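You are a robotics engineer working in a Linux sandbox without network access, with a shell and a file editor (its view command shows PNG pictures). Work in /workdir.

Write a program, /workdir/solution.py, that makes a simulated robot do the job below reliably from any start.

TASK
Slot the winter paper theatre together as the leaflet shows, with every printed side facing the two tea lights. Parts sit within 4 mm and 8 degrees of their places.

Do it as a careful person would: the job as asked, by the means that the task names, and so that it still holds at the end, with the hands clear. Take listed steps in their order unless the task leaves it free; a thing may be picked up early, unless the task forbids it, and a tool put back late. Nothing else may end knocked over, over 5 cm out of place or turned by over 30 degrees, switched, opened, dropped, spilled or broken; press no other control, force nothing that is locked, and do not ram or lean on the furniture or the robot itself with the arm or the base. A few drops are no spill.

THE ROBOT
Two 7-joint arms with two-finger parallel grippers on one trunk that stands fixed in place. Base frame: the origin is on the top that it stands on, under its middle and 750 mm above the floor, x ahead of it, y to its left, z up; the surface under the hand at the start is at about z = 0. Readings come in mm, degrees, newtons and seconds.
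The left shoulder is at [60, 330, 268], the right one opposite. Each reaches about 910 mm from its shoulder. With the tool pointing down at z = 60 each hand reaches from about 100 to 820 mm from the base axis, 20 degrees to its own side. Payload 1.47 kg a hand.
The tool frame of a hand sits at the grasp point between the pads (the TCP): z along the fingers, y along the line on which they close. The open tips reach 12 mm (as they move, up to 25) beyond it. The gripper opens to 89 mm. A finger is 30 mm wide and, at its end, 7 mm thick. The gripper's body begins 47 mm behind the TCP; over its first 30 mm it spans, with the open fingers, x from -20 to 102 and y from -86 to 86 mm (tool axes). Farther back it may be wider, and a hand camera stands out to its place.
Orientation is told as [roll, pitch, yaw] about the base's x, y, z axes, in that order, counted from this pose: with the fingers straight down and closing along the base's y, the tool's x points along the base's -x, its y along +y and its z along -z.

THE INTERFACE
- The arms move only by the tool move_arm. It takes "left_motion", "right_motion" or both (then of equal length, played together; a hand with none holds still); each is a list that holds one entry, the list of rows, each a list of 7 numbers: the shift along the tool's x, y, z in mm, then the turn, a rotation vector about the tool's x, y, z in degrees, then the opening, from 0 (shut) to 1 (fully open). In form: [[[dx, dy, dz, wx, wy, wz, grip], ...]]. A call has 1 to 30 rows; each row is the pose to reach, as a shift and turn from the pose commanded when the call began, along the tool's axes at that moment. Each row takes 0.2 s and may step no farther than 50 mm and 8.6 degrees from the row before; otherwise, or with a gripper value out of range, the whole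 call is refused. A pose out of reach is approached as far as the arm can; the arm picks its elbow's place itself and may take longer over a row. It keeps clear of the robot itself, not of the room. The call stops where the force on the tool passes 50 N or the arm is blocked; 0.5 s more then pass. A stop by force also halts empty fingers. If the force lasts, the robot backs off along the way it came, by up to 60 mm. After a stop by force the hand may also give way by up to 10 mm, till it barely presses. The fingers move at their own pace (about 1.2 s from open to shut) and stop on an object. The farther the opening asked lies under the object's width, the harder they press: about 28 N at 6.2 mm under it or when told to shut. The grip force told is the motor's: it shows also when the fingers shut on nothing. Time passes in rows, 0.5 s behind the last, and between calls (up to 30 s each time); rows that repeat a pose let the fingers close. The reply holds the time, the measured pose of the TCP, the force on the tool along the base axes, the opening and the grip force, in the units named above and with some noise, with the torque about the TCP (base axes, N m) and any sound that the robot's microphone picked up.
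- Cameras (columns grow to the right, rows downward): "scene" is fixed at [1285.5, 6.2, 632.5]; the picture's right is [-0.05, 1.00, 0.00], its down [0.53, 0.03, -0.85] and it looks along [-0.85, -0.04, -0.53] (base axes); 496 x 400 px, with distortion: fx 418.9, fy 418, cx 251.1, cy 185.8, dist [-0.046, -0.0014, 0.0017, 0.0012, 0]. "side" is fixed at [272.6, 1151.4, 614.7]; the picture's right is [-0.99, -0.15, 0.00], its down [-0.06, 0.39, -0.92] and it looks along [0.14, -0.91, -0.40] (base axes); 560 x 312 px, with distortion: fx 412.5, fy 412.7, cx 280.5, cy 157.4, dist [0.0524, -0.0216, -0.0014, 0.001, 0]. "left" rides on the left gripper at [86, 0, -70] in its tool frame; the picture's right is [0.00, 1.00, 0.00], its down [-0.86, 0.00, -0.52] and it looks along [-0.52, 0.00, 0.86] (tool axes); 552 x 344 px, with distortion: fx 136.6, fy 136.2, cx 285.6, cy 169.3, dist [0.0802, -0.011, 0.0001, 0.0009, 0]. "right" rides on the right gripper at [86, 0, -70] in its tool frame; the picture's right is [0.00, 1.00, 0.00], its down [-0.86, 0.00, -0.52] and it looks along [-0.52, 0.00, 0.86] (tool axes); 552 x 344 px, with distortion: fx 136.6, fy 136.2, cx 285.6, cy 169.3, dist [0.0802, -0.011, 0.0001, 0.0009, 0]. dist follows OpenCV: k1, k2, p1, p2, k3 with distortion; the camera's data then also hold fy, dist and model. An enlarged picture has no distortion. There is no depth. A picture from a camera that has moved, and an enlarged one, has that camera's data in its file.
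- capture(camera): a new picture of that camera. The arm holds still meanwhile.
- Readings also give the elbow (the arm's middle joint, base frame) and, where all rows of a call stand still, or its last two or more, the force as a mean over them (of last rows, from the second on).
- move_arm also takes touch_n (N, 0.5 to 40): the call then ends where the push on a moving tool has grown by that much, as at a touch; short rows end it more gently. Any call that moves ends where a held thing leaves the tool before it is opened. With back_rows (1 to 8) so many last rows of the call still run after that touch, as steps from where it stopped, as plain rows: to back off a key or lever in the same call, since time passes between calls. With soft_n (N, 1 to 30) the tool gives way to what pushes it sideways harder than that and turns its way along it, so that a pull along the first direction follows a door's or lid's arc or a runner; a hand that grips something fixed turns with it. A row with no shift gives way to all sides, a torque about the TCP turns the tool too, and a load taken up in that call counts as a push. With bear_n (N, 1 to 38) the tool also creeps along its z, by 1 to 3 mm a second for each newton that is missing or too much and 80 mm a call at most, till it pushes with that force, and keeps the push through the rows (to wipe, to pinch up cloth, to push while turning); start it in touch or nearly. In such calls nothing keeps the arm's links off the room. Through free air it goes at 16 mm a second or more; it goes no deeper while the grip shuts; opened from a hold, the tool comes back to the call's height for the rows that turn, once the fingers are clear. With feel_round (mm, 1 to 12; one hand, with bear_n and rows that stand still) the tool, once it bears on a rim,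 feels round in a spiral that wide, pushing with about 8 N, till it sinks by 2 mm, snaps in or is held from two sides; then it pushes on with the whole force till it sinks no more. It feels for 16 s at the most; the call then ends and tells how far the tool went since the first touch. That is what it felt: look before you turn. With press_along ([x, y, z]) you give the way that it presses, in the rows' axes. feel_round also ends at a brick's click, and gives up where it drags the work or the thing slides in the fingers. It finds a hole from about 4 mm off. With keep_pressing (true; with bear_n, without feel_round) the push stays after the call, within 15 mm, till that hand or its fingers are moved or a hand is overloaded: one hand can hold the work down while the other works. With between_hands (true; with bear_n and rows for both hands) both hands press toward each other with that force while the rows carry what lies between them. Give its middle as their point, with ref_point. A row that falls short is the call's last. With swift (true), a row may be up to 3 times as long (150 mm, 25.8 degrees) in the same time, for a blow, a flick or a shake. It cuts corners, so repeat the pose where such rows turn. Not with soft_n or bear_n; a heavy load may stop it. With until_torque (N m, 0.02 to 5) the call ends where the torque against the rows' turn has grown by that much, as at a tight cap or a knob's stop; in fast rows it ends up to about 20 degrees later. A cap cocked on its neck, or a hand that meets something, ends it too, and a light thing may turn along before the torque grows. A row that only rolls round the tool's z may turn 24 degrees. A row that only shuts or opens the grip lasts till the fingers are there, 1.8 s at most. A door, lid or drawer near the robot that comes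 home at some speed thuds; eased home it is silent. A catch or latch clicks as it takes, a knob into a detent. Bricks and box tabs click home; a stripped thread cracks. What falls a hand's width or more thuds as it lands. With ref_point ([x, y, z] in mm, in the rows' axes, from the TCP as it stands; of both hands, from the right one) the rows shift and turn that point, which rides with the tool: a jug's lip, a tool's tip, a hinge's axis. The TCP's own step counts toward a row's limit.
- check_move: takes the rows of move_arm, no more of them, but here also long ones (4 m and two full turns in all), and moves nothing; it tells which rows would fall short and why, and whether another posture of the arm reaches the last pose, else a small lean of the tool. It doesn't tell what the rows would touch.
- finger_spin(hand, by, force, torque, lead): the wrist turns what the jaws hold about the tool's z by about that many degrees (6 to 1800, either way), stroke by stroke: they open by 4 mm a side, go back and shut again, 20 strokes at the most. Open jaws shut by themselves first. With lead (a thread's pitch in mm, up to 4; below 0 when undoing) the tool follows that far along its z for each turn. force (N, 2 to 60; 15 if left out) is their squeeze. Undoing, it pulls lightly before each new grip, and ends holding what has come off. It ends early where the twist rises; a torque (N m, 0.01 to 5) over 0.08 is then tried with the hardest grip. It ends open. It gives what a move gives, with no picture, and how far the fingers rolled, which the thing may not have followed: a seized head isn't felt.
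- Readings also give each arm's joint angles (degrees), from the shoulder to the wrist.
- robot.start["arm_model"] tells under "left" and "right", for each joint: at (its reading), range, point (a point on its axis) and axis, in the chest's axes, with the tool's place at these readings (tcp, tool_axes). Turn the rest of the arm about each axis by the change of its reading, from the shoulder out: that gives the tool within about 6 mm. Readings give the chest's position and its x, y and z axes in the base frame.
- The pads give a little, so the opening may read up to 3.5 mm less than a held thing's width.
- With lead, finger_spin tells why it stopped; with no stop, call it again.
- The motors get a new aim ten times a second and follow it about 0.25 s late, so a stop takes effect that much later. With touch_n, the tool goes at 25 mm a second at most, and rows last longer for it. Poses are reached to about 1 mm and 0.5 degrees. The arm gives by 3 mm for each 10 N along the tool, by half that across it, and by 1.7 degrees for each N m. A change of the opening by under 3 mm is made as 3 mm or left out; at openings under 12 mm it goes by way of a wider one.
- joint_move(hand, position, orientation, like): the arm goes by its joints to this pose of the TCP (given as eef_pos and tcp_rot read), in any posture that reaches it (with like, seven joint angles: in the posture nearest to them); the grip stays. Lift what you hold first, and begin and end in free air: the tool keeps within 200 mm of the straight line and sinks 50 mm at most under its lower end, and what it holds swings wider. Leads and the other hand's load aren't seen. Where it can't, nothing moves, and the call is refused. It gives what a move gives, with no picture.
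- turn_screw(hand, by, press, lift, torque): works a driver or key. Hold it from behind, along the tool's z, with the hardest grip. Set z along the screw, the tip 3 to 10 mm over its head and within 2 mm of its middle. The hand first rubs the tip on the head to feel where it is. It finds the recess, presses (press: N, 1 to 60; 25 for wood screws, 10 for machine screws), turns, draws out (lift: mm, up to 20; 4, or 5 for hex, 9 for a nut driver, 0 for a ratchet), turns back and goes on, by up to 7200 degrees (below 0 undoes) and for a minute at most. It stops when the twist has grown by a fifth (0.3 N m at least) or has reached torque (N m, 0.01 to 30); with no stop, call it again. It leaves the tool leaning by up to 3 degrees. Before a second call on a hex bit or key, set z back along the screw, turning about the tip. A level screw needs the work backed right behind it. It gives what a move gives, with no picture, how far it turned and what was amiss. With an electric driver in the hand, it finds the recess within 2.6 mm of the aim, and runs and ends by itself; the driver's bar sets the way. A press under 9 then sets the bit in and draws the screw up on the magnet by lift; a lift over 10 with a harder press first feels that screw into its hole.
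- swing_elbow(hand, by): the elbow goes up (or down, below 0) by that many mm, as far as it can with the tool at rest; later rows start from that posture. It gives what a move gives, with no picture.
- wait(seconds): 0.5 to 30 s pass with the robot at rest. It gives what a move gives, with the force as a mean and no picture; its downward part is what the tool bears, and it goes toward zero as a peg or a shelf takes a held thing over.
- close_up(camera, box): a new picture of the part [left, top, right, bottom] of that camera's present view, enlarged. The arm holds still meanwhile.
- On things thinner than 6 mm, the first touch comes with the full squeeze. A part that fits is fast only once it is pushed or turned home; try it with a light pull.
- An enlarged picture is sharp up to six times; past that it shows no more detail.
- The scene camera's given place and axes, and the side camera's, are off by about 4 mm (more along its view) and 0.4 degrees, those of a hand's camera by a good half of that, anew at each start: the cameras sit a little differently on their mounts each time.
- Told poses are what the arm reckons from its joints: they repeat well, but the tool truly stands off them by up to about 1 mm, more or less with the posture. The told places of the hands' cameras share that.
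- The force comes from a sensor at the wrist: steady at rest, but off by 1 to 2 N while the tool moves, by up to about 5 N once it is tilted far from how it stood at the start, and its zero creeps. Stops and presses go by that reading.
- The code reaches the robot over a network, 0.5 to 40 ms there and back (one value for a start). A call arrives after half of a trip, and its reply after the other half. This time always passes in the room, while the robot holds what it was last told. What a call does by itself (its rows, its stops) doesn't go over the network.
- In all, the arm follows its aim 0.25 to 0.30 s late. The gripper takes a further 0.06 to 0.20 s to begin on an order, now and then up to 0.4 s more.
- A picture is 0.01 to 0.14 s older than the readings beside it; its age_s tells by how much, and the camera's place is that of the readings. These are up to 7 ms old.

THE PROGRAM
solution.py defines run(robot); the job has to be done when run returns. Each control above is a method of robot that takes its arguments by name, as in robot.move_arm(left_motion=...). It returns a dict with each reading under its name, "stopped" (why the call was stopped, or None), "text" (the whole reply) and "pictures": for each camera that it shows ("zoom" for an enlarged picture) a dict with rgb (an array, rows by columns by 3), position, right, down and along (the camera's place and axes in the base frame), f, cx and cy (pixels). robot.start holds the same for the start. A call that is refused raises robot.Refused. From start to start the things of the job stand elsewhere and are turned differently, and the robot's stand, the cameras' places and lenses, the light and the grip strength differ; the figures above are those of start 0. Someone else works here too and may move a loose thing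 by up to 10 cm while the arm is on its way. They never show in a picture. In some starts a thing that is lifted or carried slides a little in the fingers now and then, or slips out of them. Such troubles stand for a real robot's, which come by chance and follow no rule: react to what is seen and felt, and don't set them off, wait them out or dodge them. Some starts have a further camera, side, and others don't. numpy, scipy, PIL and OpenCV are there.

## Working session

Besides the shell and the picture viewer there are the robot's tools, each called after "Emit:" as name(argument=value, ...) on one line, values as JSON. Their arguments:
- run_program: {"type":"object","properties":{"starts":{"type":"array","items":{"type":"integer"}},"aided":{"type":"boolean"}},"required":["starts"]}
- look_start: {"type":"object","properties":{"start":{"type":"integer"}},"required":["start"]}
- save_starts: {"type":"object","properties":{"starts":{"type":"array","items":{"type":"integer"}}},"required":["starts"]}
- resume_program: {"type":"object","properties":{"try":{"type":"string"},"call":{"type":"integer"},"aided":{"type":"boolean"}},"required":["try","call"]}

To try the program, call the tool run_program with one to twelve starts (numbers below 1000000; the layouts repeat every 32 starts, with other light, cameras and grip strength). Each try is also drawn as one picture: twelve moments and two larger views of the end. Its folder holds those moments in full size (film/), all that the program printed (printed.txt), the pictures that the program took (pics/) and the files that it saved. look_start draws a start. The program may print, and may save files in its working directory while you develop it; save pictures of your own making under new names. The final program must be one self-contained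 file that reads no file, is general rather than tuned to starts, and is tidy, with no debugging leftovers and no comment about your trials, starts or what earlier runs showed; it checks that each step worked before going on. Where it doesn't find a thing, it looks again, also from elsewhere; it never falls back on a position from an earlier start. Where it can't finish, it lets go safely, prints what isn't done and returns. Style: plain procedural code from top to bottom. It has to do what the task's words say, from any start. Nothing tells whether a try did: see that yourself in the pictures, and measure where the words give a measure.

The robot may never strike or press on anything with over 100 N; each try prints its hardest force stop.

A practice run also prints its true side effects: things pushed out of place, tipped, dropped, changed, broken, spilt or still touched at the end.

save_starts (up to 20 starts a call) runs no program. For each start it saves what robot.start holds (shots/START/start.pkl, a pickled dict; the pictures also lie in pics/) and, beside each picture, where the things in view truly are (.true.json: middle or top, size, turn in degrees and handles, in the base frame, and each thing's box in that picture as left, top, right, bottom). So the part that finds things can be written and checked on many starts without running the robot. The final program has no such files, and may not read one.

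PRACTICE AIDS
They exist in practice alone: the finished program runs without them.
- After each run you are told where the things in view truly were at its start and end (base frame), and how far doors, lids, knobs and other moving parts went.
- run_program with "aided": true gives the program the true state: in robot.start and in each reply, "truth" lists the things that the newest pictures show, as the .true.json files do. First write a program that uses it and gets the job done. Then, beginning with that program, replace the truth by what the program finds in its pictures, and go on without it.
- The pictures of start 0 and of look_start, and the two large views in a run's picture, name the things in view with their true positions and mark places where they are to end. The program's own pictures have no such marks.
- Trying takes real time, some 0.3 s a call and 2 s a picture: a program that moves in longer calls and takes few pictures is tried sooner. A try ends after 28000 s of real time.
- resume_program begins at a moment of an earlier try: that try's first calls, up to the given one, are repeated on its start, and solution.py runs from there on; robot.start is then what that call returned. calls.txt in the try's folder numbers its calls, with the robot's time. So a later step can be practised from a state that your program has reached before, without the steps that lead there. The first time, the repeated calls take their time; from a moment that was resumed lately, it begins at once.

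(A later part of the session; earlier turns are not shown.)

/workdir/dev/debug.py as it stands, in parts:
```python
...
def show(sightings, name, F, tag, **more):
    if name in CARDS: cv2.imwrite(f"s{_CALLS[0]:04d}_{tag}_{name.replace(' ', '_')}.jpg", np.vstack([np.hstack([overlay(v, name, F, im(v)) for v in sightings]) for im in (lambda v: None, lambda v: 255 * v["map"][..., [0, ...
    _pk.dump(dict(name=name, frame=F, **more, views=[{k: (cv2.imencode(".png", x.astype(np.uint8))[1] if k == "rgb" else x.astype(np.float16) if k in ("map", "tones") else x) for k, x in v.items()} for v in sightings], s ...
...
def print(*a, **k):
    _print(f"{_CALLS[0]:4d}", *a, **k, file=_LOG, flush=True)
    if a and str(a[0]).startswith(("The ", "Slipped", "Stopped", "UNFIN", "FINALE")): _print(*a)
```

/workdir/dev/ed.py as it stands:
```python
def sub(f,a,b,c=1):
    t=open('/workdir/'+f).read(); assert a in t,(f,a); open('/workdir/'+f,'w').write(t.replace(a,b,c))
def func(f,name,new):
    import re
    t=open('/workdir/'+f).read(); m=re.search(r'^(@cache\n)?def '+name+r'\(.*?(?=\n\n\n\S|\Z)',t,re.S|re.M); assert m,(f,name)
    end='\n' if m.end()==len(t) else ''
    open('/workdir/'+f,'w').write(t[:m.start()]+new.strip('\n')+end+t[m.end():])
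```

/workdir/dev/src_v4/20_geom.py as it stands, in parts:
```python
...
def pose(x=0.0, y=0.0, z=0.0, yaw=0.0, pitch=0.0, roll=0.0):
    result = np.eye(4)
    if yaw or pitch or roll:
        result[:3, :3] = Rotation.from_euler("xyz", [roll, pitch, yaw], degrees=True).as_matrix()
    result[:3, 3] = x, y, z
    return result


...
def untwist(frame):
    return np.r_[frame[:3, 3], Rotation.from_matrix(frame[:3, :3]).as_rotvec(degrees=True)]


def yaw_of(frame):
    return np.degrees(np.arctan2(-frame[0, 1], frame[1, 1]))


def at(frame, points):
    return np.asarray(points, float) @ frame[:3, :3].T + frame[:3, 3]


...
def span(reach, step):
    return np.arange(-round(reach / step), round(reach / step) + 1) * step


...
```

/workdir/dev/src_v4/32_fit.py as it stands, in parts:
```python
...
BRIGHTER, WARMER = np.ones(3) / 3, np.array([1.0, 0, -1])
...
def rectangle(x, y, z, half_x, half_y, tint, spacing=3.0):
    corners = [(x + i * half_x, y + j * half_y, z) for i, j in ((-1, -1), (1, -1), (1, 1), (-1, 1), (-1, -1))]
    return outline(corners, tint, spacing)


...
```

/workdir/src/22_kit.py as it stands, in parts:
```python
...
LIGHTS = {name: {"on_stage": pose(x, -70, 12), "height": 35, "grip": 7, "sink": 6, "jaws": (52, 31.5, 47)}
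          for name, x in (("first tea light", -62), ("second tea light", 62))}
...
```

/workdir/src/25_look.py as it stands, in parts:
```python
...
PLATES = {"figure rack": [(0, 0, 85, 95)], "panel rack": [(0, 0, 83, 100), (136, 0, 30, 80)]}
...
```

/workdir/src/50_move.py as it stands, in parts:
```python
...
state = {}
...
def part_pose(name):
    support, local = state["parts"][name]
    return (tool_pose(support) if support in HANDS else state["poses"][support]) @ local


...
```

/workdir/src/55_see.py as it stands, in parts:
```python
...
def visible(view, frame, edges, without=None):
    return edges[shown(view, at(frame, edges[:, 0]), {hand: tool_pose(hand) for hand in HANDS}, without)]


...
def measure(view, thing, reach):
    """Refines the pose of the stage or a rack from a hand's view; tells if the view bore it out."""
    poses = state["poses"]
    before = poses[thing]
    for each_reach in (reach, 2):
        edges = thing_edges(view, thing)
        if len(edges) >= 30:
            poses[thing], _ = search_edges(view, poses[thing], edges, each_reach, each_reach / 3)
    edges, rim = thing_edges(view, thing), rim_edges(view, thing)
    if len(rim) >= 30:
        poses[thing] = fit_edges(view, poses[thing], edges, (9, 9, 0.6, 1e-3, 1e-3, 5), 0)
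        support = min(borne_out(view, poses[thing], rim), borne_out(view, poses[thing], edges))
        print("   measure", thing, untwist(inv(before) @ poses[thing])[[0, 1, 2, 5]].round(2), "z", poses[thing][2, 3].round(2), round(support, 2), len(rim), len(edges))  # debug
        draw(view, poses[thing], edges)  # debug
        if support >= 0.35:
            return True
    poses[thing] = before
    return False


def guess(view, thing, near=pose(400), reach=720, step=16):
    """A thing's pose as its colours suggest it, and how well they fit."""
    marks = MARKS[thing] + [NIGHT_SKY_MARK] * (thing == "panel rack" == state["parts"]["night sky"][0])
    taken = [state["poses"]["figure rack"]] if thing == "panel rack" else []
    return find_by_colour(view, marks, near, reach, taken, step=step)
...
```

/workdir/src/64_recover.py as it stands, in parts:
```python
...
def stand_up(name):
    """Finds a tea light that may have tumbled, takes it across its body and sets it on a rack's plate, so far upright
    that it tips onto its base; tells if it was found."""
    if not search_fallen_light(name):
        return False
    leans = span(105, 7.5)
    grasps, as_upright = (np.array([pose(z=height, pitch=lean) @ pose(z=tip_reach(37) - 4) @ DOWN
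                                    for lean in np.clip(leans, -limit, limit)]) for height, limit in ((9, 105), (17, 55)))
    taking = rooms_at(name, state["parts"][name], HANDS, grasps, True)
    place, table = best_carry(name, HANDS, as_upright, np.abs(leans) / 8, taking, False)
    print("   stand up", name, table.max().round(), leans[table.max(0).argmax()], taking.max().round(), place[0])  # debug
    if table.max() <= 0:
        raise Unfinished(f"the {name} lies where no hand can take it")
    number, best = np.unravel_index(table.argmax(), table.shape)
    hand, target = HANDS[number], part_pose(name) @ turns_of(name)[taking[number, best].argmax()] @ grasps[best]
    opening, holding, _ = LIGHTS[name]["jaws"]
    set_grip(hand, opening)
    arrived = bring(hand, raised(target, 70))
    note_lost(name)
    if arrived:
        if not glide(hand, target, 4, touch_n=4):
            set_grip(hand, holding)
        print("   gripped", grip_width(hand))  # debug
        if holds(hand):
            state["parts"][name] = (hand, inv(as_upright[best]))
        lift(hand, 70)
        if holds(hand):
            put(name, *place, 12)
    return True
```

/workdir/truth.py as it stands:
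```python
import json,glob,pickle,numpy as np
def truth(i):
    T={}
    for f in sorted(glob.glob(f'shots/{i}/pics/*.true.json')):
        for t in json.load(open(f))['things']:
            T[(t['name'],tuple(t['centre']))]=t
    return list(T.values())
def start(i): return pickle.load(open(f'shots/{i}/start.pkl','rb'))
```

View /workdir/v/a.png

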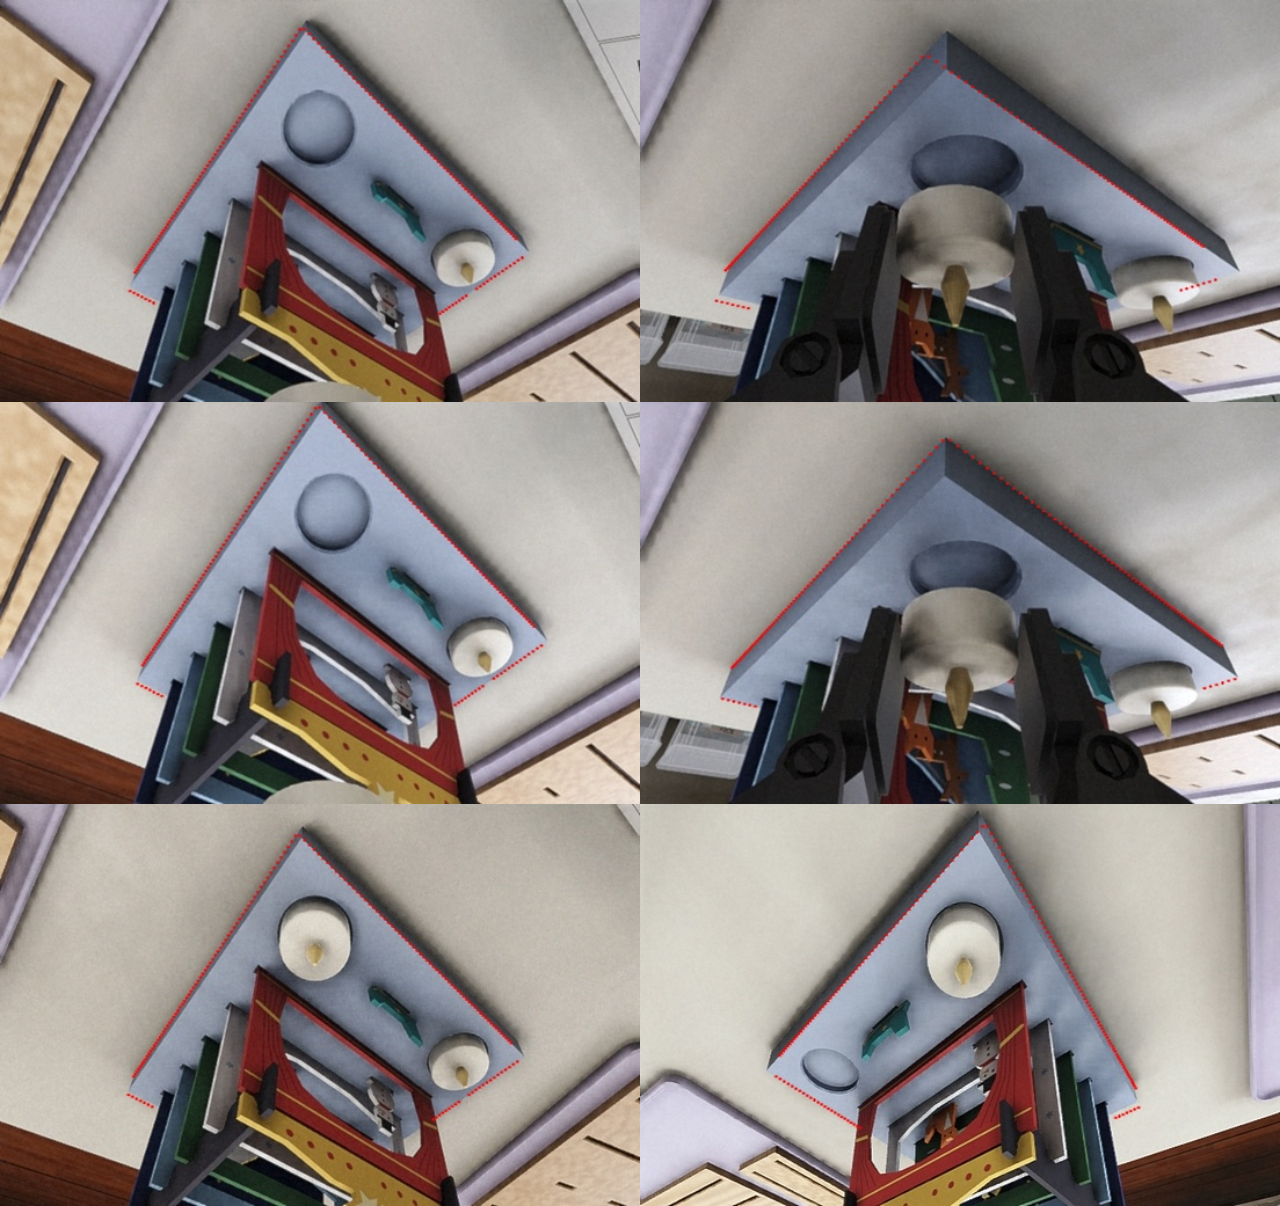

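```bash
cd /workdir && cat dev/lib.py | head -40; ls runs/0{28,30,36,41}_*/v*_m_stage.pkl | wc -l; cat > dev/p1.py <<'E'
exec(open('/workdir/dev/lib.py').read())
import builtins
print_=builtins.print; print=lambda *a,**k:None; draw=lambda *a,**k:None
def loadv(f):
    d=pickle.load(open(f,'rb')); run=f.rsplit('/',1)[0]
    if state.get('_run')!=run: state.update(pickle.load(open(sorted(glob.glob(run+'/state_*.pkl'))[0],'rb')),_run=run)
    state.update(d['state'],reading=d['reading']); v=d['view']; v['rgb']=cv2.imdecode(v['rgb'],1).astype(np.float32); return d,v
_pe=plate_edges; TINT=[None]
def plate_edges(eye,x,y,top,bottom,hx,hy,tint): return _pe(eye,x,y,top,bottom,hx,hy,TINT[0] if top==18 else tint)
if __name__=='__main__':
  part=int(sys.argv[1]); KS=[(1,10),(0.85,10),(0.75,10),(0.65,10)]; out=[]
  for f in sorted(glob.glob('/workdir/runs/0[34][061]_*/v*_m_stage.pkl'))[part::2]:
    d,v=loadv(f); T=[t for t in d['truth'] or [] if 'stage' in t['name']]
    if not T or len(state['corrections'])<2: continue
    p0=state['poses']['stage']; F=pose(*T[0]['centre'][:2],0,yaw_of(p0))
    if norm((F-p0)[:2,3])>14: continue
    row=[]
    for k,s in KS:
        TINT[0]=np.array([1,0,-k])/s; state['poses']['stage']=F@pose(1.5,2.5)
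        ok=measure(v,'stage',8); row.append([*untwist(inv(F)@state['poses']['stage'])[[0,1,5]],ok])
    out.append((f,np.array(row),sum(s=='stage' for s,_ in state['parts'].values())))
  pickle.dump(out,open(f'/tmp/p1_{part}.pkl','wb'))
E
time (python dev/p1.py 0 & python dev/p1.py 1; wait)
```

```text
import glob,re,sys,pickle,time
sys.path.insert(0,'/workdir')
exec(''.join(open(f).read() for f in sorted(glob.glob('/workdir/src/*.py'))))
from truth import truth,start
np.set_printoptions(precision=2,suppress=True,linewidth=200)
def tru(i):
    L=truth(i); T={t['name']:t for t in L}; fr=lambda n:pose(*T[n]['centre'][:2],0,T[n]['yaw'])
    return {'stage':fr('theatre stage'),'figure rack':fr('card cottage')@pose(35,23.5),'panel rack':fr('forest panel')@pose(0,-40),'lights':[np.array(t['centre'])-[0,0,17.5] for t in L if 'light' in t['name']]}
def diff(A,B): d=inv(A)@B; return np.r_[d[:2,3],yaw_of(d)]
def wr(n,im): cv2.imwrite('/workdir/v/'+n,np.clip(im,0,255).astype(np.uint8)[...,::-1])
def mont(ims,cols):
    h=max(i.shape[0] for i in ims); w=max(i.shape[1] for i in ims); rows=(len(ims)+cols-1)//cols
    M=np.zeros((rows*h,cols*w,3),np.uint8)
    for k,i in enumerate(ims): r,c=divmod(k,cols); M[r*h:r*h+i.shape[0],c*w:c*w+i.shape[1]]=np.clip(i,0,255)
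    return M
def dots(im,view,P,col,r=1):
    for u,v in zip(*project(view,P)):
        if abs(u)<3000 and abs(v)<3000: cv2.circle(im,(int(round(u*8)),int(round(v*8))),int(r*8),col,-1,cv2.LINE_AA,3)
def loadv(f,apply=True):
    d=pickle.load(open(f,'rb')); v=d['view']
    if v['rgb'].ndim<3: v['rgb']=cv2.imdecode(v['rgb'],1)
    v['rgb']=v['rgb'].astype(np.float32)
    if apply:
        if state.get('_run')!=f.rsplit('/',1)[0]:
            g=sorted(glob.glob(f.rsplit('/',1)[0]+'/state_*.pkl'))
            if g: state.update(pickle.load(open(g[0],'rb')),_run=f.rsplit('/',1)[0])
        state.update(d['state'],reading=d['reading'])
    return d,v
def draw(*a,**k): pass
keep=tell=own=leans=show=draw
1755
real	5m0.878s
user	9m26.550s
sys	0m22.156s
```

```bash
cd /workdir && cat > dev/p2.py <<'E'
import pickle,numpy as np,sys
np.set_printoptions(precision=2,suppress=True,linewidth=200)
out=sum([pickle.load(open(f'/tmp/p1_{i}.pkl','rb')) for i in (0,1)],[])
A=np.array([r for _,r,_ in out]); N=np.array([n for *_,n in out]); print(A.shape)
for k in range(A.shape[1]):
    for lab,m in (('early',N<9),('late',N>=9)):
        a=A[m,k]; ok=a[:,3]>0; e=np.hypot(a[ok,0],a[ok,1])
        print(k,lab,'fail',(~ok).sum(),'med %.2f'%np.median(e),'>1.5',(e>1.5).sum(),'>2',(e>2).sum(),'>3',(e>3).sum(),'max %.1f'%e.max(),'yaw',a[ok,2].std().round(2))
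k=int(sys.argv[1])
for f,r,n in sorted(out,key=lambda o:-np.hypot(*o[1][k,:2])-9*(1-o[1][k,3]))[:25]: print(f[14:-12],n,r[:,:2].round(1).tolist(),r[:,3])
E
python dev/p2.py 2
```

```text
(1206, 4, 4)
0 early fail 0 med 0.86 >1.5 66 >2 20 >3 0 max 3.0 yaw 0.1
0 late fail 0 med 1.02 >1.5 121 >2 37 >3 24 max 12.5 yaw 0.12
1 early fail 0 med 0.84 >1.5 77 >2 27 >3 3 max 3.3 yaw 0.1
1 late fail 0 med 0.99 >1.5 119 >2 23 >3 3 max 6.4 yaw 0.13
2 early fail 4 med 0.85 >1.5 95 >2 39 >3 6 max 3.6 yaw 0.11
2 late fail 0 med 1.04 >1.5 141 >2 62 >3 19 max 6.6 yaw 0.15
3 early fail 21 med 0.93 >1.5 117 >2 63 >3 7 max 3.8 yaw 0.11
3 late fail 0 med 1.16 >1.5 184 >2 86 >3 26 max 6.7 yaw 0.16
036_start3/v0297 7 [[-1.2, -0.3], [-1.0, -0.3], [1.5, 2.5], [1.5, 2.5]] [1. 1. 0. 0.]
036_start3/v0082 0 [[-0.1, -0.6], [0.0, -0.4], [1.5, 2.5], [1.5, 2.5]] [1. 1. 0. 0.]
041_start42/v0312 7 [[1.0, -0.6], [1.2, -0.6], [1.5, 2.5], [1.5, 2.5]] [1. 1. 0. 0.]
030_start9/v0105 0 [[-0.3, 1.2], [-0.5, 1.2], [1.5, 2.5], [1.5, 2.5]] [1. 1. 0. 0.]
041_start47/v0832 15 [[1.1, 5.3], [1.1, -1.5], [1.2, -6.5], [1.4, -6.6]] [1. 1. 1. 1.]
041_start47/v1049 15 [[0.8, 5.5], [0.8, -6.3], [0.8, -6.4], [1.0, -6.4]] [1. 1. 1. 1.]
041_start47/v0913 15 [[0.5, 5.6], [0.5, -1.1], [0.6, -6.2], [0.7, -6.3]] [1. 1. 1. 1.]
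041_start47/v0820 14 [[0.7, 5.6], [0.7, -0.9], [0.7, -5.7], [0.9, -5.9]] [1. 1. 1. 1.]
041_start47/v0599 14 [[0.8, -0.7], [0.7, -1.3], [0.4, -5.4], [0.2, -5.4]] [1. 1. 1. 1.]
041_start47/v1130 14 [[0.9, 5.0], [1.0, -1.5], [1.1, -5.3], [1.2, -5.2]] [1. 1. 1. 1.]
041_start47/v0904 14 [[0.0, -0.0], [0.0, -0.1], [0.1, -5.3], [0.1, -5.2]] [1. 1. 1. 1.]
041_start47/v1133 14 [[0.2, -0.1], [0.3, -0.2], [0.3, -5.0], [0.3, -5.1]] [1. 1. 1. 1.]
041_start47/v1037 14 [[1.2, 4.7], [1.2, -4.3], [1.3, -4.6], [1.4, -4.7]] [1. 1. 1. 1.]
041_start47/v0715 14 [[0.6, 3.3], [0.5, -0.9], [0.1, -4.7], [-0.2, -4.7]] [1. 1. 1. 1.]
041_start47/v0901 14 [[0.8, 5.2], [0.9, -1.6], [0.9, -4.6], [1.0, -4.6]] [1. 1. 1. 1.]
041_start47/v1040 14 [[0.0, -0.2], [0.1, -0.3], [-1.1, -4.4], [-1.0, -4.4]] [1. 1. 1. 1.]
030_start6/v0603 14 [[-0.2, -1.0], [-0.3, -1.3], [-0.4, -4.3], [-0.7, -4.6]] [1. 1. 1. 1.]
030_start6/v0606 14 [[0.7, -0.9], [0.7, -1.1], [0.7, -4.3], [0.7, -4.4]] [1. 1. 1. 1.]
030_start6/v0633 15 [[0.6, -0.4], [0.5, -0.6], [0.7, -4.2], [0.6, -4.2]] [1. 1. 1. 1.]
030_start6/v0630 15 [[-0.0, -0.8], [0.0, -3.8], [0.0, -3.8], [0.1, -3.9]] [1. 1. 1. 1.]
041_start47/v1142 15 [[0.8, 5.7], [0.9, -1.3], [1.0, -3.6], [1.1, -3.7]] [1. 1. 1. 1.]
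030_start6/v0577 13 [[0.5, -0.3], [0.3, -0.8], [0.2, -3.6], [0.2, -3.7]] [1. 1. 1. 1.]
041_start35/v0268 6 [[-2.3, 1.7], [-2.8, 1.8], [-3.1, 1.8], [-3.3, 1.7]] [1. 1. 1. 1.]
041_start35/v0284 6 [[-2.2, 1.6], [-2.7, 1.7], [-3.1, 1.6], [-3.3, 1.5]] [1. 1. 1. 1.]
041_start35/v0256 5 [[-2.1, 1.7], [-2.6, 1.8], [-3.0, 1.7], [-3.2, 1.7]] [1. 1. 1. 1.]
```

```bash
cd /workdir && python - <<'E'
import glob,re,numpy as np
for thing in ('figure rack','panel rack','stage'):
  n=0
  for f in sorted(glob.glob('runs/0[34][061]_*/log.txt')):
    t=open(f).read(); t=t[t.find('== cottage'):]; L=[]
    for m in re.finditer(r'(\d+) +measure '+thing+r' \[(.*?)\] z (\S+) (\S+)',t):
        v=np.array(m[2].split(),float); n+=1
        if np.hypot(*v[:2])>2.8: L.append(f"{m[1]}:({v[0]:.1f},{v[1]:.1f}|{m[4]})")
    if L and thing!='stage': print(thing,f[5:-8],' '.join(L))
  print(thing,n)
E
cat > dev/p1.py <<'E'
exec(open('/workdir/dev/lib.py').read())
print=lambda *a,**k:None
_re=rim_edges; V=[None]
def rim_edges(view, thing):
    e=_re(view,thing)
    if thing!='stage' or V[0] is None: return e
    frame=state['poses'][thing]; eye=at(inv(frame),view['pose'][:3,3])
    up=rectangle(0,0,18,95.2,100.3,-BRIGHTER/V[0][1])
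    up=up[((eye-up[:,0])*up[:,1]).sum(1)*18/eye[2]>V[0][0]]
    return np.concatenate([e,visible(view,frame,up)]) if len(up) else e
if __name__=='__main__':
  part=int(sys.argv[1]); KS=[None,(2.5,25),(1.5,25),(2.5,12)]; out=[]
  for f in sorted(glob.glob('/workdir/runs/0[34][061]_*/v*_m_stage.pkl'))[part::2]:
    d,v=loadv(f); T=[t for t in d['truth'] or [] if 'stage' in t['name']]
    if not T or len(state['corrections'])<2: continue
    p0=state['poses']['stage']; F=pose(*T[0]['centre'][:2],0,yaw_of(p0))
    if norm((F-p0)[:2,3])>14: continue
    row=[]
    for k in KS:
        V[0]=k; state['poses']['stage']=F@pose(1.5,2.5)
        ok=measure(v,'stage',8); row.append([*untwist(inv(F)@state['poses']['stage'])[[0,1,5]],ok])
    out.append((f,np.array(row),sum(s=='stage' for s,_ in state['parts'].values())))
  pickle.dump(out,open(f'/tmp/p1_{part}.pkl','wb'))
E
time (python dev/p1.py 0 & python dev/p1.py 1; wait); python dev/p2.py 1
```

```text
figure rack 030_start1 1035:(2.9,-1.5|0.53) 1037:(-2.8,0.1|0.62)
figure rack 030_start5 91:(3.7,-1.0|0.95)
figure rack 030_start6 89:(3.3,2.3|0.94)
figure rack 036_start12 86:(1.4,-3.0|0.87)
figure rack 036_start13 89:(3.1,-1.4|0.78)
figure rack 036_start18 82:(4.5,2.7|0.96)
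figure rack 036_start19 91:(-0.5,4.0|0.89)
figure rack 036_start36 91:(0.2,3.3|0.87)
figure rack 041_start35 102:(2.2,-1.9|0.96)
figure rack 041_start42 104:(1.1,6.4|0.91)
figure rack 041_start47 103:(3.1,1.1|0.96)
figure rack 041_start49 107:(-3.0,0.8|0.96)
figure rack 041_start50 81:(3.6,2.0|0.89)
figure rack 395
panel rack 030_start1 184:(0.5,-3.5|0.81)
panel rack 030_start2 185:(0.2,-2.8|0.89)
panel rack 036_start7 189:(-3.0,-3.6|0.97)
panel rack 041_start35 217:(-1.4,5.1|0.96)
panel rack 041_start47 245:(2.3,2.3|0.89)
panel rack 041_start49 229:(-1.9,-4.0|0.97)
panel rack 358
stage 1185
(1206, 4, 4)
0 early fail 0 med 0.86 >1.5 66 >2 20 >3 0 max 3.0 yaw 0.1
0 late fail 0 med 1.02 >1.5 121 >2 37 >3 24 max 12.5 yaw 0.12
1 early fail 0 med 0.86 >1.5 66 >2 20 >3 0 max 3.0 yaw 0.1
1 late fail 0 med 0.99 >1.5 103 >2 16 >3 0 max 2.8 yaw 0.12
2 early fail 0 med 0.86 >1.5 66 >2 20 >3 0 max 3.0 yaw 0.1
2 late fail 0 med 0.99 >1.5 103 >2 16 >3 0 max 2.8 yaw 0.12
3 early fail 0 med 0.86 >1.5 66 >2 20 >3 0 max 3.0 yaw 0.1
3 late fail 0 med 0.99 >1.5 103 >2 16 >3 0 max 2.8 yaw 0.12
030_start2/v0273 7 [[2.9, 0.3], [2.9, 0.3], [2.9, 0.3], [2.9, 0.3]] [1. 1. 1. 1.]
030_start2/v0298 8 [[2.9, -0.1], [2.9, -0.1], [2.9, -0.1], [2.9, -0.1]] [1. 1. 1. 1.]
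041_start35/v0268 6 [[-2.3, 1.7], [-2.3, 1.7], [-2.3, 1.7], [-2.3, 1.7]] [1. 1. 1. 1.]
041_start35/v0628 14 [[-2.8, 5.3], [-2.8, 0.0], [-2.8, 0.0], [-2.8, 0.0]] [1. 1. 1. 1.]
030_start2/v0300 8 [[2.8, 0.3], [2.8, 0.3], [2.8, 0.3], [2.8, 0.3]] [1. 1. 1. 1.]
041_start35/v0256 5 [[-2.1, 1.7], [-2.1, 1.7], [-2.1, 1.7], [-2.1, 1.7]] [1. 1. 1. 1.]
030_start2/v0275 7 [[2.7, 0.3], [2.7, 0.3], [2.7, 0.3], [2.7, 0.3]] [1. 1. 1. 1.]
041_start35/v0284 6 [[-2.2, 1.6], [-2.2, 1.6], [-2.2, 1.6], [-2.2, 1.6]] [1. 1. 1. 1.]
041_start35/v0615 13 [[-2.7, -0.1], [-2.7, -0.1], [-2.7, -0.1], [-2.7, -0.1]] [1. 1. 1. 1.]
030_start2/v0222 5 [[2.6, -0.0], [2.6, -0.0], [2.6, -0.0], [2.6, -0.0]] [1. 1. 1. 1.]
030_start2/v0248 6 [[2.5, -0.5], [2.5, -0.5], [2.5, -0.5], [2.5, -0.5]] [1. 1. 1. 1.]
041_start35/v0296 7 [[-2.0, 1.4], [-2.0, 1.4], [-2.0, 1.4], [-2.0, 1.4]] [1. 1. 1. 1.]
036_start12/v0615 14 [[-2.4, 0.6], [-2.4, 0.6], [-2.4, 0.6], [-2.4, 0.6]] [1. 1. 1. 1.]
041_start39/v0405 8 [[2.4, -0.2], [2.4, -0.2], [2.4, -0.2], [2.4, -0.2]] [1. 1. 1. 1.]
036_start37/v0429 9 [[0.2, -2.4], [0.2, -2.4], [0.2, -2.4], [0.2, -2.4]] [1. 1. 1. 1.]
041_start42/v0746 15 [[-0.7, 2.4], [-0.7, 2.3], [-0.7, 2.3], [-0.7, 2.3]] [1. 1. 1. 1.]
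036_start12/v0462 9 [[-2.0, 1.1], [-2.0, 1.1], [-2.0, 1.1], [-2.0, 1.1]] [1. 1. 1. 1.]
030_start2/v0250 6 [[2.3, -0.0], [2.3, -0.0], [2.3, -0.0], [2.3, -0.0]] [1. 1. 1. 1.]
036_start37/v0575 14 [[2.2, 0.2], [2.2, 0.3], [2.2, 0.3], [2.2, 0.3]] [1. 1. 1. 1.]
041_start39/v0417 9 [[2.2, -0.3], [2.2, -0.3], [2.2, -0.3], [2.2, -0.3]] [1. 1. 1. 1.]
041_start42/v0641 15 [[-0.9, 12.3], [-1.0, 2.0], [-1.0, 2.0], [-1.0, 2.0]] [1. 1. 1. 1.]
036_start12/v0452 8 [[-1.9, 1.1], [-1.9, 1.1], [-1.9, 1.1], [-1.9, 1.1]] [1. 1. 1. 1.]
041_start42/v0756 16 [[-0.6, 5.8], [-0.6, 2.1], [-0.6, 2.1], [-0.6, 2.1]] [1. 1. 1. 1.]
041_start39/v0389 8 [[2.2, -0.3], [2.2, -0.3], [2.2, -0.3], [2.2, -0.3]] [1. 1. 1. 1.]
030_start2/v0224 5 [[2.2, -0.0], [2.2, -0.0], [2.2, -0.0], [2.2, -0.0]] [1. 1. 1. 1.]
real	5m17.393s
user	10m0.439s
sys	0m21.483s
```

```bash
cd /workdir && python - <<'E'
exec(open('dev/ed.py').read())
func('src/55_see.py','rim_edges','''def rim_edges(view, thing):
    """The edges round a rack's plates, or round the stage and above its darker sides, that the view should show."""
    frame = state["poses"][thing]
    eye = at(inv(frame), view["pose"][:3, 3])
    if thing == "stage":
        top = rectangle(0, 0, 18, 95.2, 100.3, -BRIGHTER / 25)
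        edges = [plate_edges(eye, 0, 0, 18, 0, 95.2, 100.3, WARMER / 10),
                 top[((eye - top[:, 0]) * top[:, 1]).sum(1) > eye[2] / 7]]
    else:
        edges = [plate_edges(eye, x, y, 13, 5, half_x, half_y, -WARMER / 20) for x, y, half_x, half_y in PLATES[thing]]
    return visible(view, frame, np.concatenate(edges))
''')
sub('src/64_recover.py','''        return False
    leans = span(105, 7.5)
''','''        return False
    well = LIGHTS[name]["on_stage"]
    if norm((state["poses"]["stage"] @ well - part_pose(name))[:2, 3]) < 4 and part_pose(name)[2, 2] > 0.9:
        state["parts"][name] = ("stage", well)
        return True
    leans = span(105, 7.5)
''')
sub('src/64_recover.py','''"""Finds a tea light that may have tumbled, takes it across its body and sets it on a rack's plate, so far upright
    that it tips onto its base; tells if it was found."""''','''"""Finds a tea light that may have tumbled. Unless it stands in its well, a hand takes it across its body and sets
    it on a rack's plate, so far upright that it tips onto its base. Tells if it was found."""''')
E
cat dev/lg.py | head -30; python dev/lg.py 041_start42 041_start47 041_start49 041_start35 041_start39 041_start44 041_start50 041_start46 2>&1 | cut -c1-260 | head -150
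```

```text
"""compact log: parts that needed anything special"""
import sys,re
for run in [a for a in sys.argv[1:] if a[0]!='-']:
    L=open(f'/workdir/runs/{run}/log.txt').read().splitlines(); blocks=[[]]
    for l in L:
        if '== ' in l: blocks.append([])
        blocks[-1].append(l)
    print('#####',run)
    for b in blocks[1:]:
        t='\n'.join(b)
        if not re.search('INJECT|lipped|swayed|stuck|UNFIN|found|STOP|recognise|light .*light \\[|NOT IN',t) and t.count('deliver')<2: continue
        out=[]
        for l in b:
            if re.search('measure |gripped|leans|lifted|in place|   bore|SOUND|refused|FINALE|   meet 0| reached|placed|left the tool',l) and not ('measure ' in l and float(l.split()[-3 if 'light' not in l else -2])<0.5): continue
            l=re.sub(r'np\.float\d+\((.*?)\)',r'\1',l); l=re.sub(r' +',' ',l).replace('[ ','[').replace('. ',' ').replace('.]',']').replace('-0 ','0 '); l=re.sub(r' call \d+| w [\d.]+| t [\d.]+| grasp.*','',l).strip()
            n,l=l.split(' ',1); l=re.sub(r'lowered \[.*?\] short (\S+).*',r'low \1',l); l=re.sub(r'\[stuck.*','stuck',l); l=l.replace('swayed','sw').replace('deliver '+b[0].split('== ')[1].split(' call')[0],'deliver')
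            out.append((n+' ' if re.match('==|found|held|Slip|hand|pick|STOP|meas|drag|NOT',l) else '')+l[:130])
        print(' | '.join(out))
##### 041_start42
474 == sleigh | sleigh left merit 10 | deliver left panel rack [0 -40] [[10]] | [near [0 -2.8 -1 ] yaw 0 tilt 0 ] | low -0.7 | sleigh right merit 20 | deliver right stage [0 -70] [[17]] | [near [0.4 0.3 -1 ] yaw 1 tilt 1 ] | low 0.3
540 == first tea light | first tea light left merit 10 | deliver left panel rack [0 80] [[10]] | [near [0.2 0.3 0.2] yaw -137 tilt 0 ] | low -0.8 | first tea light right merit 21 | deliver right stage [-62 -70] [[16]] | [near [0.1 -1.3 -0.6] yaw -76 tilt 0 ] |
606 == second tea light | second tea light left merit 28 | 615 measure second tea light [9.36 -5.1 0.02] 0.01 48 | light second tea light [621 482 3] 0.73 | second tea light left merit 28 | deliver left stage [62 -70] [[22]] | [near [-1.2 -1.2 -0.5] yaw -106 t
##### 041_start47
182 == snowman | snowman left merit 8 | deliver left stage [-40 -20] [[8]] | [near [-1 0.3 -10 ] yaw 0 tilt 1 ] | sw 9.5 | sw 9.5 | low 9.5 | stuck | 220 held [0.3 0 -11 0 -0.1 0 ] [0.58 0.58] | deliver left stage [-40 -20] [[8]] | [near [-2.1 0.6 1.8] yaw 1 t
272 == hill | hill right merit 12 | 278 measure panel rack [0.18 0.04 -0.33 -0.01] z 0.09 0.25 47 47 | recognise panel rack [2 -9 2] 0.64 | 288 measure panel rack [-0.31 -0.53 -0.07 0.08] z 0.28 0.4 49 49 | deliver right stage [0 55] [[18]] | [near [0.2 0.4 -0
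439 == second comb | second comb right merit 24 | deliver right stage [64 25] [[26]] | [near [0.6 0.2 -4.4] yaw -180 tilt 0 ] | sw 3.6 | sw 3.9 | sw 3.9 | sw 3.8 | sw 3.8 | sw 3.8 | sw 3.7 | sw 3.7 | sw 3.6 | sw 3.7 | low 3.8 | stuck | 484 held [1.5 0 -3 0 0.2
600 == first tea light | first tea light left merit 14 | deliver left stage [-62 -70] [[9]] | [near [-0.7 -0.3 0 ] yaw -153 tilt 0 ] | low -0.1 | 628 measure first tea light [-8.38 -5.37 5.99] 0.47 48 | 628 NOT IN PLACE first tea light | light first tea light 
785 == second tea light | second tea light left merit 28 | deliver left stage [62 -70] [[22]] | 798 Slipped out of the fingers: the second tea light. | light second tea light [300 276 3] 0.67 | second tea light left merit 28 | deliver left stage [62 -70] [[22]
##### 041_start49
103 == cottage | cottage right merit 29 | deliver right stage [22 70] [[29]] | [near [0.1 -0.7 -0.2] yaw 0 tilt 0 ] | sw -0.3 | low -0.3
375 == first comb | first comb right merit 29 | deliver right stage [-64 25] [[29]] | [near [0.2 0.2 -0.8] yaw 0 tilt 1 ] | sw 8.3 | sw 8.2 | sw 6.7 | sw 1.5 | low 0.4
##### 041_start35
154 == fox | fox left merit 29 | deliver left stage [26 10] [[29]] | [near [-1 0.5 0.5] yaw 0 tilt 0 ] | sw -0.2 | low -0.2
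326 == curtain | curtain right merit 29 | 337 Slipped out of the fingers: the curtain. | 350 found curtain [542 -390 14 -73 -62 62] 0.61 4 | 350 pick up curtain right 20 of 60 [-66 -23 48 -69 69 69] 18.6 28.6 | close [-0.3 0 0.4 0 0.1 0 ] 0.55 | shut 18.4 | de
496 == star crest | star crest left merit 28 | 507 Slipped out of the fingers: the star crest. | 521 found star crest [452 268 17 -2 -3 99] 0.48 4 | 521 pick up star crest left 28 of 80 [0 0 37 0 180 0] 3 16 | close [0.2 0.1 0 0.3 -0.2 0 ] 0.29 | shut 2.8 | 53
561 == sleigh | sleigh left merit 4 | deliver left figure rack [0 78.5] [[4]] | [near [0.9 -0.9 0.4] yaw -1 tilt 1 ] | low -1.3 | sleigh right merit 8 | deliver right stage [0 -70] [[16]] | [near [0.4 0.7 -0.2] yaw 0 tilt 0 ] | low 0.7
629 == first tea light | first tea light left merit 16 | deliver left stage [-62 -70] [[12]] | [near [-1.2 1.6 -0.4] yaw 172 tilt 0 ] | sw -0.2 | low -0.2
663 == second tea light | second tea light left merit 25 | deliver left stage [62 -70] [[19]] | [near [-0.1 1.3 -1 ] yaw -46 tilt 0 ] | low 0.3 | 694 NOT IN PLACE second tea light | light second tea light [457 -73 3] 0.59 | second tea light left merit 27 | 710
##### 041_start39
106 == deer | deer left merit 29 | deliver left stage [-16 40] [[29]] | 119 Slipped out of the fingers: the deer. | 132 found deer [525 311 13 0 0 96] 0.35 4 | 132 pick up deer left 29 of 80 [0 0 51 0 180 0] 3 16 | close [-0.2 -0.4 0.1 -0.5 0.2 0 ] 0.55 | shut
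225 == night sky | night sky right merit 29 | deliver right stage [0 85] [[29]] | [near [-0.2 0.5 -3.2] yaw 0 tilt 0 ] | sw 15.0 | sw 3.3 | low 3.3 | stuck | 261 held [0.7 0 -1.7 0 -0.5 0 ] [0.91 0.86] | deliver right stage [0 85] [[29]] | [near [-0.2 0.6 -1.2
283 == hill | hill right merit 29 | deliver right stage [0 55] [[29]] | [near [-0.4 -0.2 -6.7] yaw 0 tilt 0 ] | sw 6.5 | sw 6.4 | low 6.4 | stuck | 316 held [0.4 0 -4.9 0 -0.3 0 ] [0.89 0.67] | deliver right stage [0 55] [[29]] | [near [-1 0 -1.2] yaw 0 tilt 1
536 == sleigh | sleigh left merit 10 | deliver left figure rack [0 78.5] [[10]] | [near [-0.5 -0.7 -0.2] yaw 0 tilt 0 ] | low -0.8 | sleigh right merit 20 | deliver right stage [0 -70] [[16]] | [near [-1.3 -0.5 -0.4] yaw 0 tilt 1 ] | low -0.1
596 == first tea light | first tea light left merit 21 | deliver left stage [-62 -70] [[16]] | [near [0.5 1.6 -1.7] yaw -120 tilt 2 ] | sw 0.9 | low 0.9
##### 041_start44
313 == curtain | curtain right merit 29 | deliver right stage [0 -35] [[29]] | [near [-0.3 -0.1 -5.8] yaw 0 tilt 1 ] | sw 5.5 | sw 5.4 | low 5.4 | stuck | 347 held [0.3 0 -4.2 0 0.2 0 ] [0.9 0.9] | deliver right stage [0 -35] [[29]] | [near [-0.8 -0.2 -1.4] ya
##### 041_start50
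507 == second tea light | second tea light left merit 28 | deliver left stage [62 -70] [[22]] | [near [0.6 -0.2 0 ] yaw 175 tilt 0 ] | sw -0.9 | low -0.9 | lean moon crest [0 -2] 0.45 | lean star crest [-0.5 0 ] 0.59 | The theatre is put together.
##### 041_start46
343 == first comb | first comb right merit 29 | deliver right stage [-64 25] [[29]] | [near [-0.8 0.2 0.2] yaw 0 tilt 0 ] | sw 7.9 | sw 7.9 | sw 7.6 | sw 8.1 | sw 7.7 | sw 7.5 | sw 3.2 | sw -0.1 | low -0.2
532 == second tea light | second tea light right merit 28 | 538 measure second tea light [1.48 -3.15 -0.01] 0.08 48 | light second tea light [506 201 3] 0.66 | second tea light right merit 28 | deliver right stage [62 -70] [[22]] | [near [0.6 -1.2 -0.2] yaw -1
```

```bash
cd /workdir && awk '$1>=895' runs/041_start47/log.txt | grep -v "leans" | cut -c1-150 | head -90; awk '$1>=272 && $1<=300' runs/041_start47/log.txt | grep -v "leans" | cut -c1-150;  awk '$1>=225 && $1<=283' runs/041_start39/log.txt | cut -c1-150
```

```text
 895    [ lifted [ 0.3 -0.1 -0.6] yaw 56 tilt 0 ] w 35.7 call 895
 895    deliver second tea light left stage [ 62. -70.] [[22.]]
 901    measure stage [ 1.1  -0.25  0.1   0.2 ] z -0.08 0.91 161 161
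 904    measure stage [-0.78 -5.19  0.24  0.04] z 0.17 0.91 100 100
 906    [ near [-0.4  0.1 -0.6] yaw 56 tilt 0 ] w 35.7 call 906
 907    lowered [ 0.2 -0.3 -0.3 -0.2  0.1  0.1] short 0.2 [0.1, -0.5, 1.4]
 909    [ placed [ 0.1 -0.6  0.3] yaw 56 tilt 0 ] w 46.4 call 909
 913    measure stage [ 0.49  5.65 -0.46 -0.03] z -0.3 0.91 161 161
 914    measure second tea light [-6.24 -8.17  5.98] 0.53 48
 914    NOT IN PLACE second tea light
 917    light second tea light [ 462. -152.    3.] 0.71
 917 second tea light left merit 28 grasp [ -0. -12.  35.  16. -16.  89.]
 924    measure second tea light [-3.86 -5.15 -0.01] 0.37 48
 941    fallen second tea light [ 458. -151.   16.    0.    0.    0.] 0 1.47
 941    stand up second tea light 5.0 -15.0 11.0 figure rack
 948    gripped 51.7
 958    light second tea light [ 459. -151.    3.] 0.71
 958 second tea light left merit 28 grasp [ -0. -12.  35.  16. -16.  89.]
 967    measure second tea light [-0.67 -4.53 -0.01] 0.36 48
 991    fallen second tea light [ 460. -152.   16.    0.    0.    0.] 0 1.46
 991    stand up second tea light 6.0 -15.0 13.0 figure rack
 999    gripped 35.7
1007    measure figure rack [-0.26 -0.1   0.06 -0.03] z 0.71 0.95 183 183
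1009    measure figure rack [0.22 0.04 0.05 0.  ] z 0.77 0.81 183 183
1011    [ near [-0.4  0.3  2.3] yaw -23 tilt 0 ] w 35.7 call 1011
1012    lowered [ 1.4 -0.2  3.1 -0.  -0.  -0.1] short -3.4 [-0.1, -0.3, 0.9]
1014    [ placed [-0.2  0.2 -0.3] yaw -23 tilt 0 ] w 45.6 call 1014
1018    measure figure rack [-0.18 -0.4  -0.2  -0.03] z 0.57 0.91 207 207
1019    measure second tea light [ 0.67 -0.72  0.01] 0.86 48
1019 second tea light left merit 28 grasp [ -0. -12.  35.  16. -16.  89.]
1023    measure figure rack [0.07 0.19 0.08 0.05] z 0.64 0.83 224 224
1025    measure figure rack [ 0.3   0.08 -0.01 -0.  ] z 0.63 0.71 200 200
1028    gripped [-0.  -0.5  0.4  0.1  0.1  0. ] 35.7 12.8
1031    [ lifted [ 0.2 -1.  -0.6] yaw 77 tilt 0 ] w 35.7 call 1031
1031    deliver second tea light left stage [ 62. -70.] [[22.]]
1037    measure stage [ 0.65 -6.75 -0.02  0.16] z -0.32 0.96 160 160
1040    measure stage [-1.12  0.96  0.42  0.03] z 0.1 0.92 100 100
1042    [ near [-0.8 -0.6 -0.5] yaw 77 tilt 0 ] w 35.7 call 1042
1043    lowered [-0.5 -0.3  0.  -0.1 -0.   0.3] short 0.1 [0.0, -0.6, 1.5]
1045    [ placed [-0.1 -0.7  0.4] yaw 77 tilt 0 ] w 46.8 call 1045
1049    measure stage [ 0.74  5.64 -0.2  -0.07] z -0.1 0.91 161 161
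1050    measure second tea light [-6.19 -7.82  5.98] 0.53 48
1050    NOT IN PLACE second tea light
1053    light second tea light [ 462. -152.    3.] 0.66
1053 second tea light left merit 28 grasp [ -0. -12.  35.  16. -16.  89.]
1060    measure second tea light [-5.26 -4.81 -0.01] 0.35 48
1084    fallen second tea light [ 459. -151.   16.    0.    0.    0.] 0 1.48
1084    stand up second tea light 6.0 -15.0 12.0 figure rack
1092    gripped 35.9
1100    measure figure rack [-0.49  0.05 -0.08 -0.  ] z 0.55 0.96 183 183
1102    measure figure rack [ 0.17  0.27  0.22 -0.02] z 0.77 0.88 182 182
1104    [ near [ 1.  -0.1  2.6] yaw -6 tilt 1 ] w 35.7 call 1104
1105    lowered [ 1.6  0.6  2.9 -0.1 -0.1 -0.2] short -3.2 [0.0, -0.8, 1.1]
1107    [ placed [ 0.6  0.7 -0.3] yaw -5 tilt 0 ] w 45.6 call 1107
1111    measure figure rack [ 0.2  -0.39  0.13 -0.03] z 0.91 0.85 207 207
1112    measure second tea light [-0.69 -0.88  0.  ] 0.86 48
1112 second tea light left merit 28 grasp [ -0. -12.  35.  16. -16.  89.]
1116    measure figure rack [-0.32  0.09 -0.09  0.03] z 0.81 0.78 225 225
1118    measure figure rack [ 0.19 -0.19  0.01  0.01] z 0.82 0.71 199 199
1121    gripped [ 0.2 -0.3  0.4 -0.2 -0.3 -0.1] 35.7 13.7
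1124    [ lifted [ 0.5  0.8 -0.7] yaw 94 tilt 0 ] w 35.7 call 1124
1124    deliver second tea light left stage [ 62. -70.] [[21.]]
1130    measure stage [ 0.13 -0.49  0.04  0.05] z -0.06 0.91 161 161
1133    measure stage [-0.7  -5.09  0.24  0.01] z 0.18 0.92 98 98
1135    [ near [-0.3  0.7 -0.8] yaw 94 tilt 0 ] w 35.7 call 1135
1136    lowered [ 0.2 -0.3 -0.3  0.1  0.1  0.3] short 0.2 [-0.3, -0.2, 0.9]
1138    [ placed [-0.1  0.7  0.3] yaw 95 tilt 0 ] w 46.8 call 1138
1142    measure stage [ 0.61 -0.63 -0.42 -0.04] z -0.24 0.91 161 161
1143    measure second tea light [ 0.28 -0.01  0.25] 0.83 48
1147    measure stage [0.8  0.46 0.24 0.  ] z -0.01 0.95 148 148
1149    measure stage [-0.06  0.05  0.18  0.02] z 0.18 0.94 149 149
1151    lean moon crest [4.5 0. ] 0.48
1162    measure stage [ 0.02 -0.33  0.04  0.04] z 0.21 0.96 148 148
1164    measure stage [ 0.05  0.06 -0.09  0.  ] z 0.12 0.96 149 149
1166    lean moon crest [0.5 0. ] 0.63
1171    measure stage [-0.64 -0.06 -0.1  -0.05] z 0.02 0.96 169 169
1173    measure stage [ 0.01 -0.01 -0.   -0.  ] z 0.02 0.96 169 169
1175    lean star crest [0. 0.] 0.51
1176 The theatre is put together.
1180 FINALE t 2083.2 calls 1180 seen 14 worst 1.3 odd {} ['the first tea light lies where no hand can take it']
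 272 == hill call 272 t 473.3
 272 hill right merit 12 grasp [ 37.   0. 121.   0.  30.   0.]
 276    measure panel rack [ 0.25 -0.02  0.1   0.03] z 0.41 0.9 139 139
 278    measure panel rack [ 0.18  0.04 -0.33 -0.01] z 0.09 0.25 47 47
 283    recognise panel rack [ 2. -9.  2.] 0.64
 283    measure panel rack [-0.15 -0.13 -0.59 -0.16] z -0.17 0.94 287 287
 286    measure panel rack [ 1.09 -0.06  0.52  0.  ] z 0.35 0.94 134 134
 288    measure panel rack [-0.31 -0.53 -0.07  0.08] z 0.28 0.4 49 49
 291    gripped [-0.1  0.3  0.5  0.1  0.1  0. ] 3.1 25.0
 294    [ lifted [-1.  -0.4  0. ] yaw 0 tilt 0 ] w 3.1 call 294
 294    deliver hill right stage [ 0. 55.] [[18.]]
 300    measure stage [-0.09  0.07 -0.04  0.04] z 0.29 0.95 151 433
 225 == night sky call 225 t 383.8
 225 night sky right merit 29 grasp [  0.   0. 117.   0.   0. 180.]
 232    measure panel rack [-1.64 -0.15  1.28 -0.17] z 0.54 0.97 287 287
 234    measure panel rack [ 0.61 -0.15 -0.05 -0.04] z 0.49 0.92 211 211
 237    gripped [-0.3 -0.   0.  -0.1  0.1 -0.2] 2.8 22.0
 240    [ lifted [ 0.8 -0.9 -3.3] yaw 0 tilt 0 ] w 2.8 call 240
 240    deliver night sky right stage [ 0. 85.] [[29.]]
 243    measure stage [ 0.33 -0.14 -0.29 -0.16] z 0.1 0.79 253 617
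 245    measure stage [-0.05 -0.42 -0.45  0.  ] z -0.35 0.92 229 544
 247    [ near [-0.2  0.5 -3.2] yaw 0 tilt 0 ] w 2.8 call 247
 249    bore 15.2
 250    swayed 15.0
 251    swayed 3.3
 251    lowered [ 0.7 -0.3 -3.3 -0.2 -0.2  0.3] short 3.3 [-0.2, 0.1, 4.2]
 252    [ stuck [-0.1  0.5 -3. ] yaw 0 tilt 0 ] w 2.8 call 252
 255    leans nights:0.4/0
 256    meet 0 [520. 250. 200.   0.   0.   0.] 58
 261    held [ 0.7 -0.  -1.7  0.  -0.5  0. ] [0.91 0.86]
 261    deliver night sky right stage [ 0. 85.] [[29.]]
 269    measure stage [ 0.61 -0.77  0.24 -0.67] z -0.11 0.92 252 617
 271    measure stage [-0.3  -0.05  0.02  0.01] z -0.09 0.91 230 546
 273    [ near [-0.2  0.6 -1.2] yaw 0 tilt 0 ] w 2.8 call 273
 275    bore 1.3
 275    lowered [-0.7 -0.  -1.3 -0.   0.2 -0.1] short 1.3 [0.6, 0.9, 4.3]
 278    [ placed [-1.2  2.4  0.1] yaw 0 tilt 3 ] w 14.8 call 278
 281    leans nights:2.0/3
 282    measure stage [ 0.66 -0.4  -0.21 -0.08] z -0.3 0.93 255 595
 283 == hill call 283 t 492.9
 283 hill right merit 29 grasp [  0.   0. 117.   0.   0. 180.]
```

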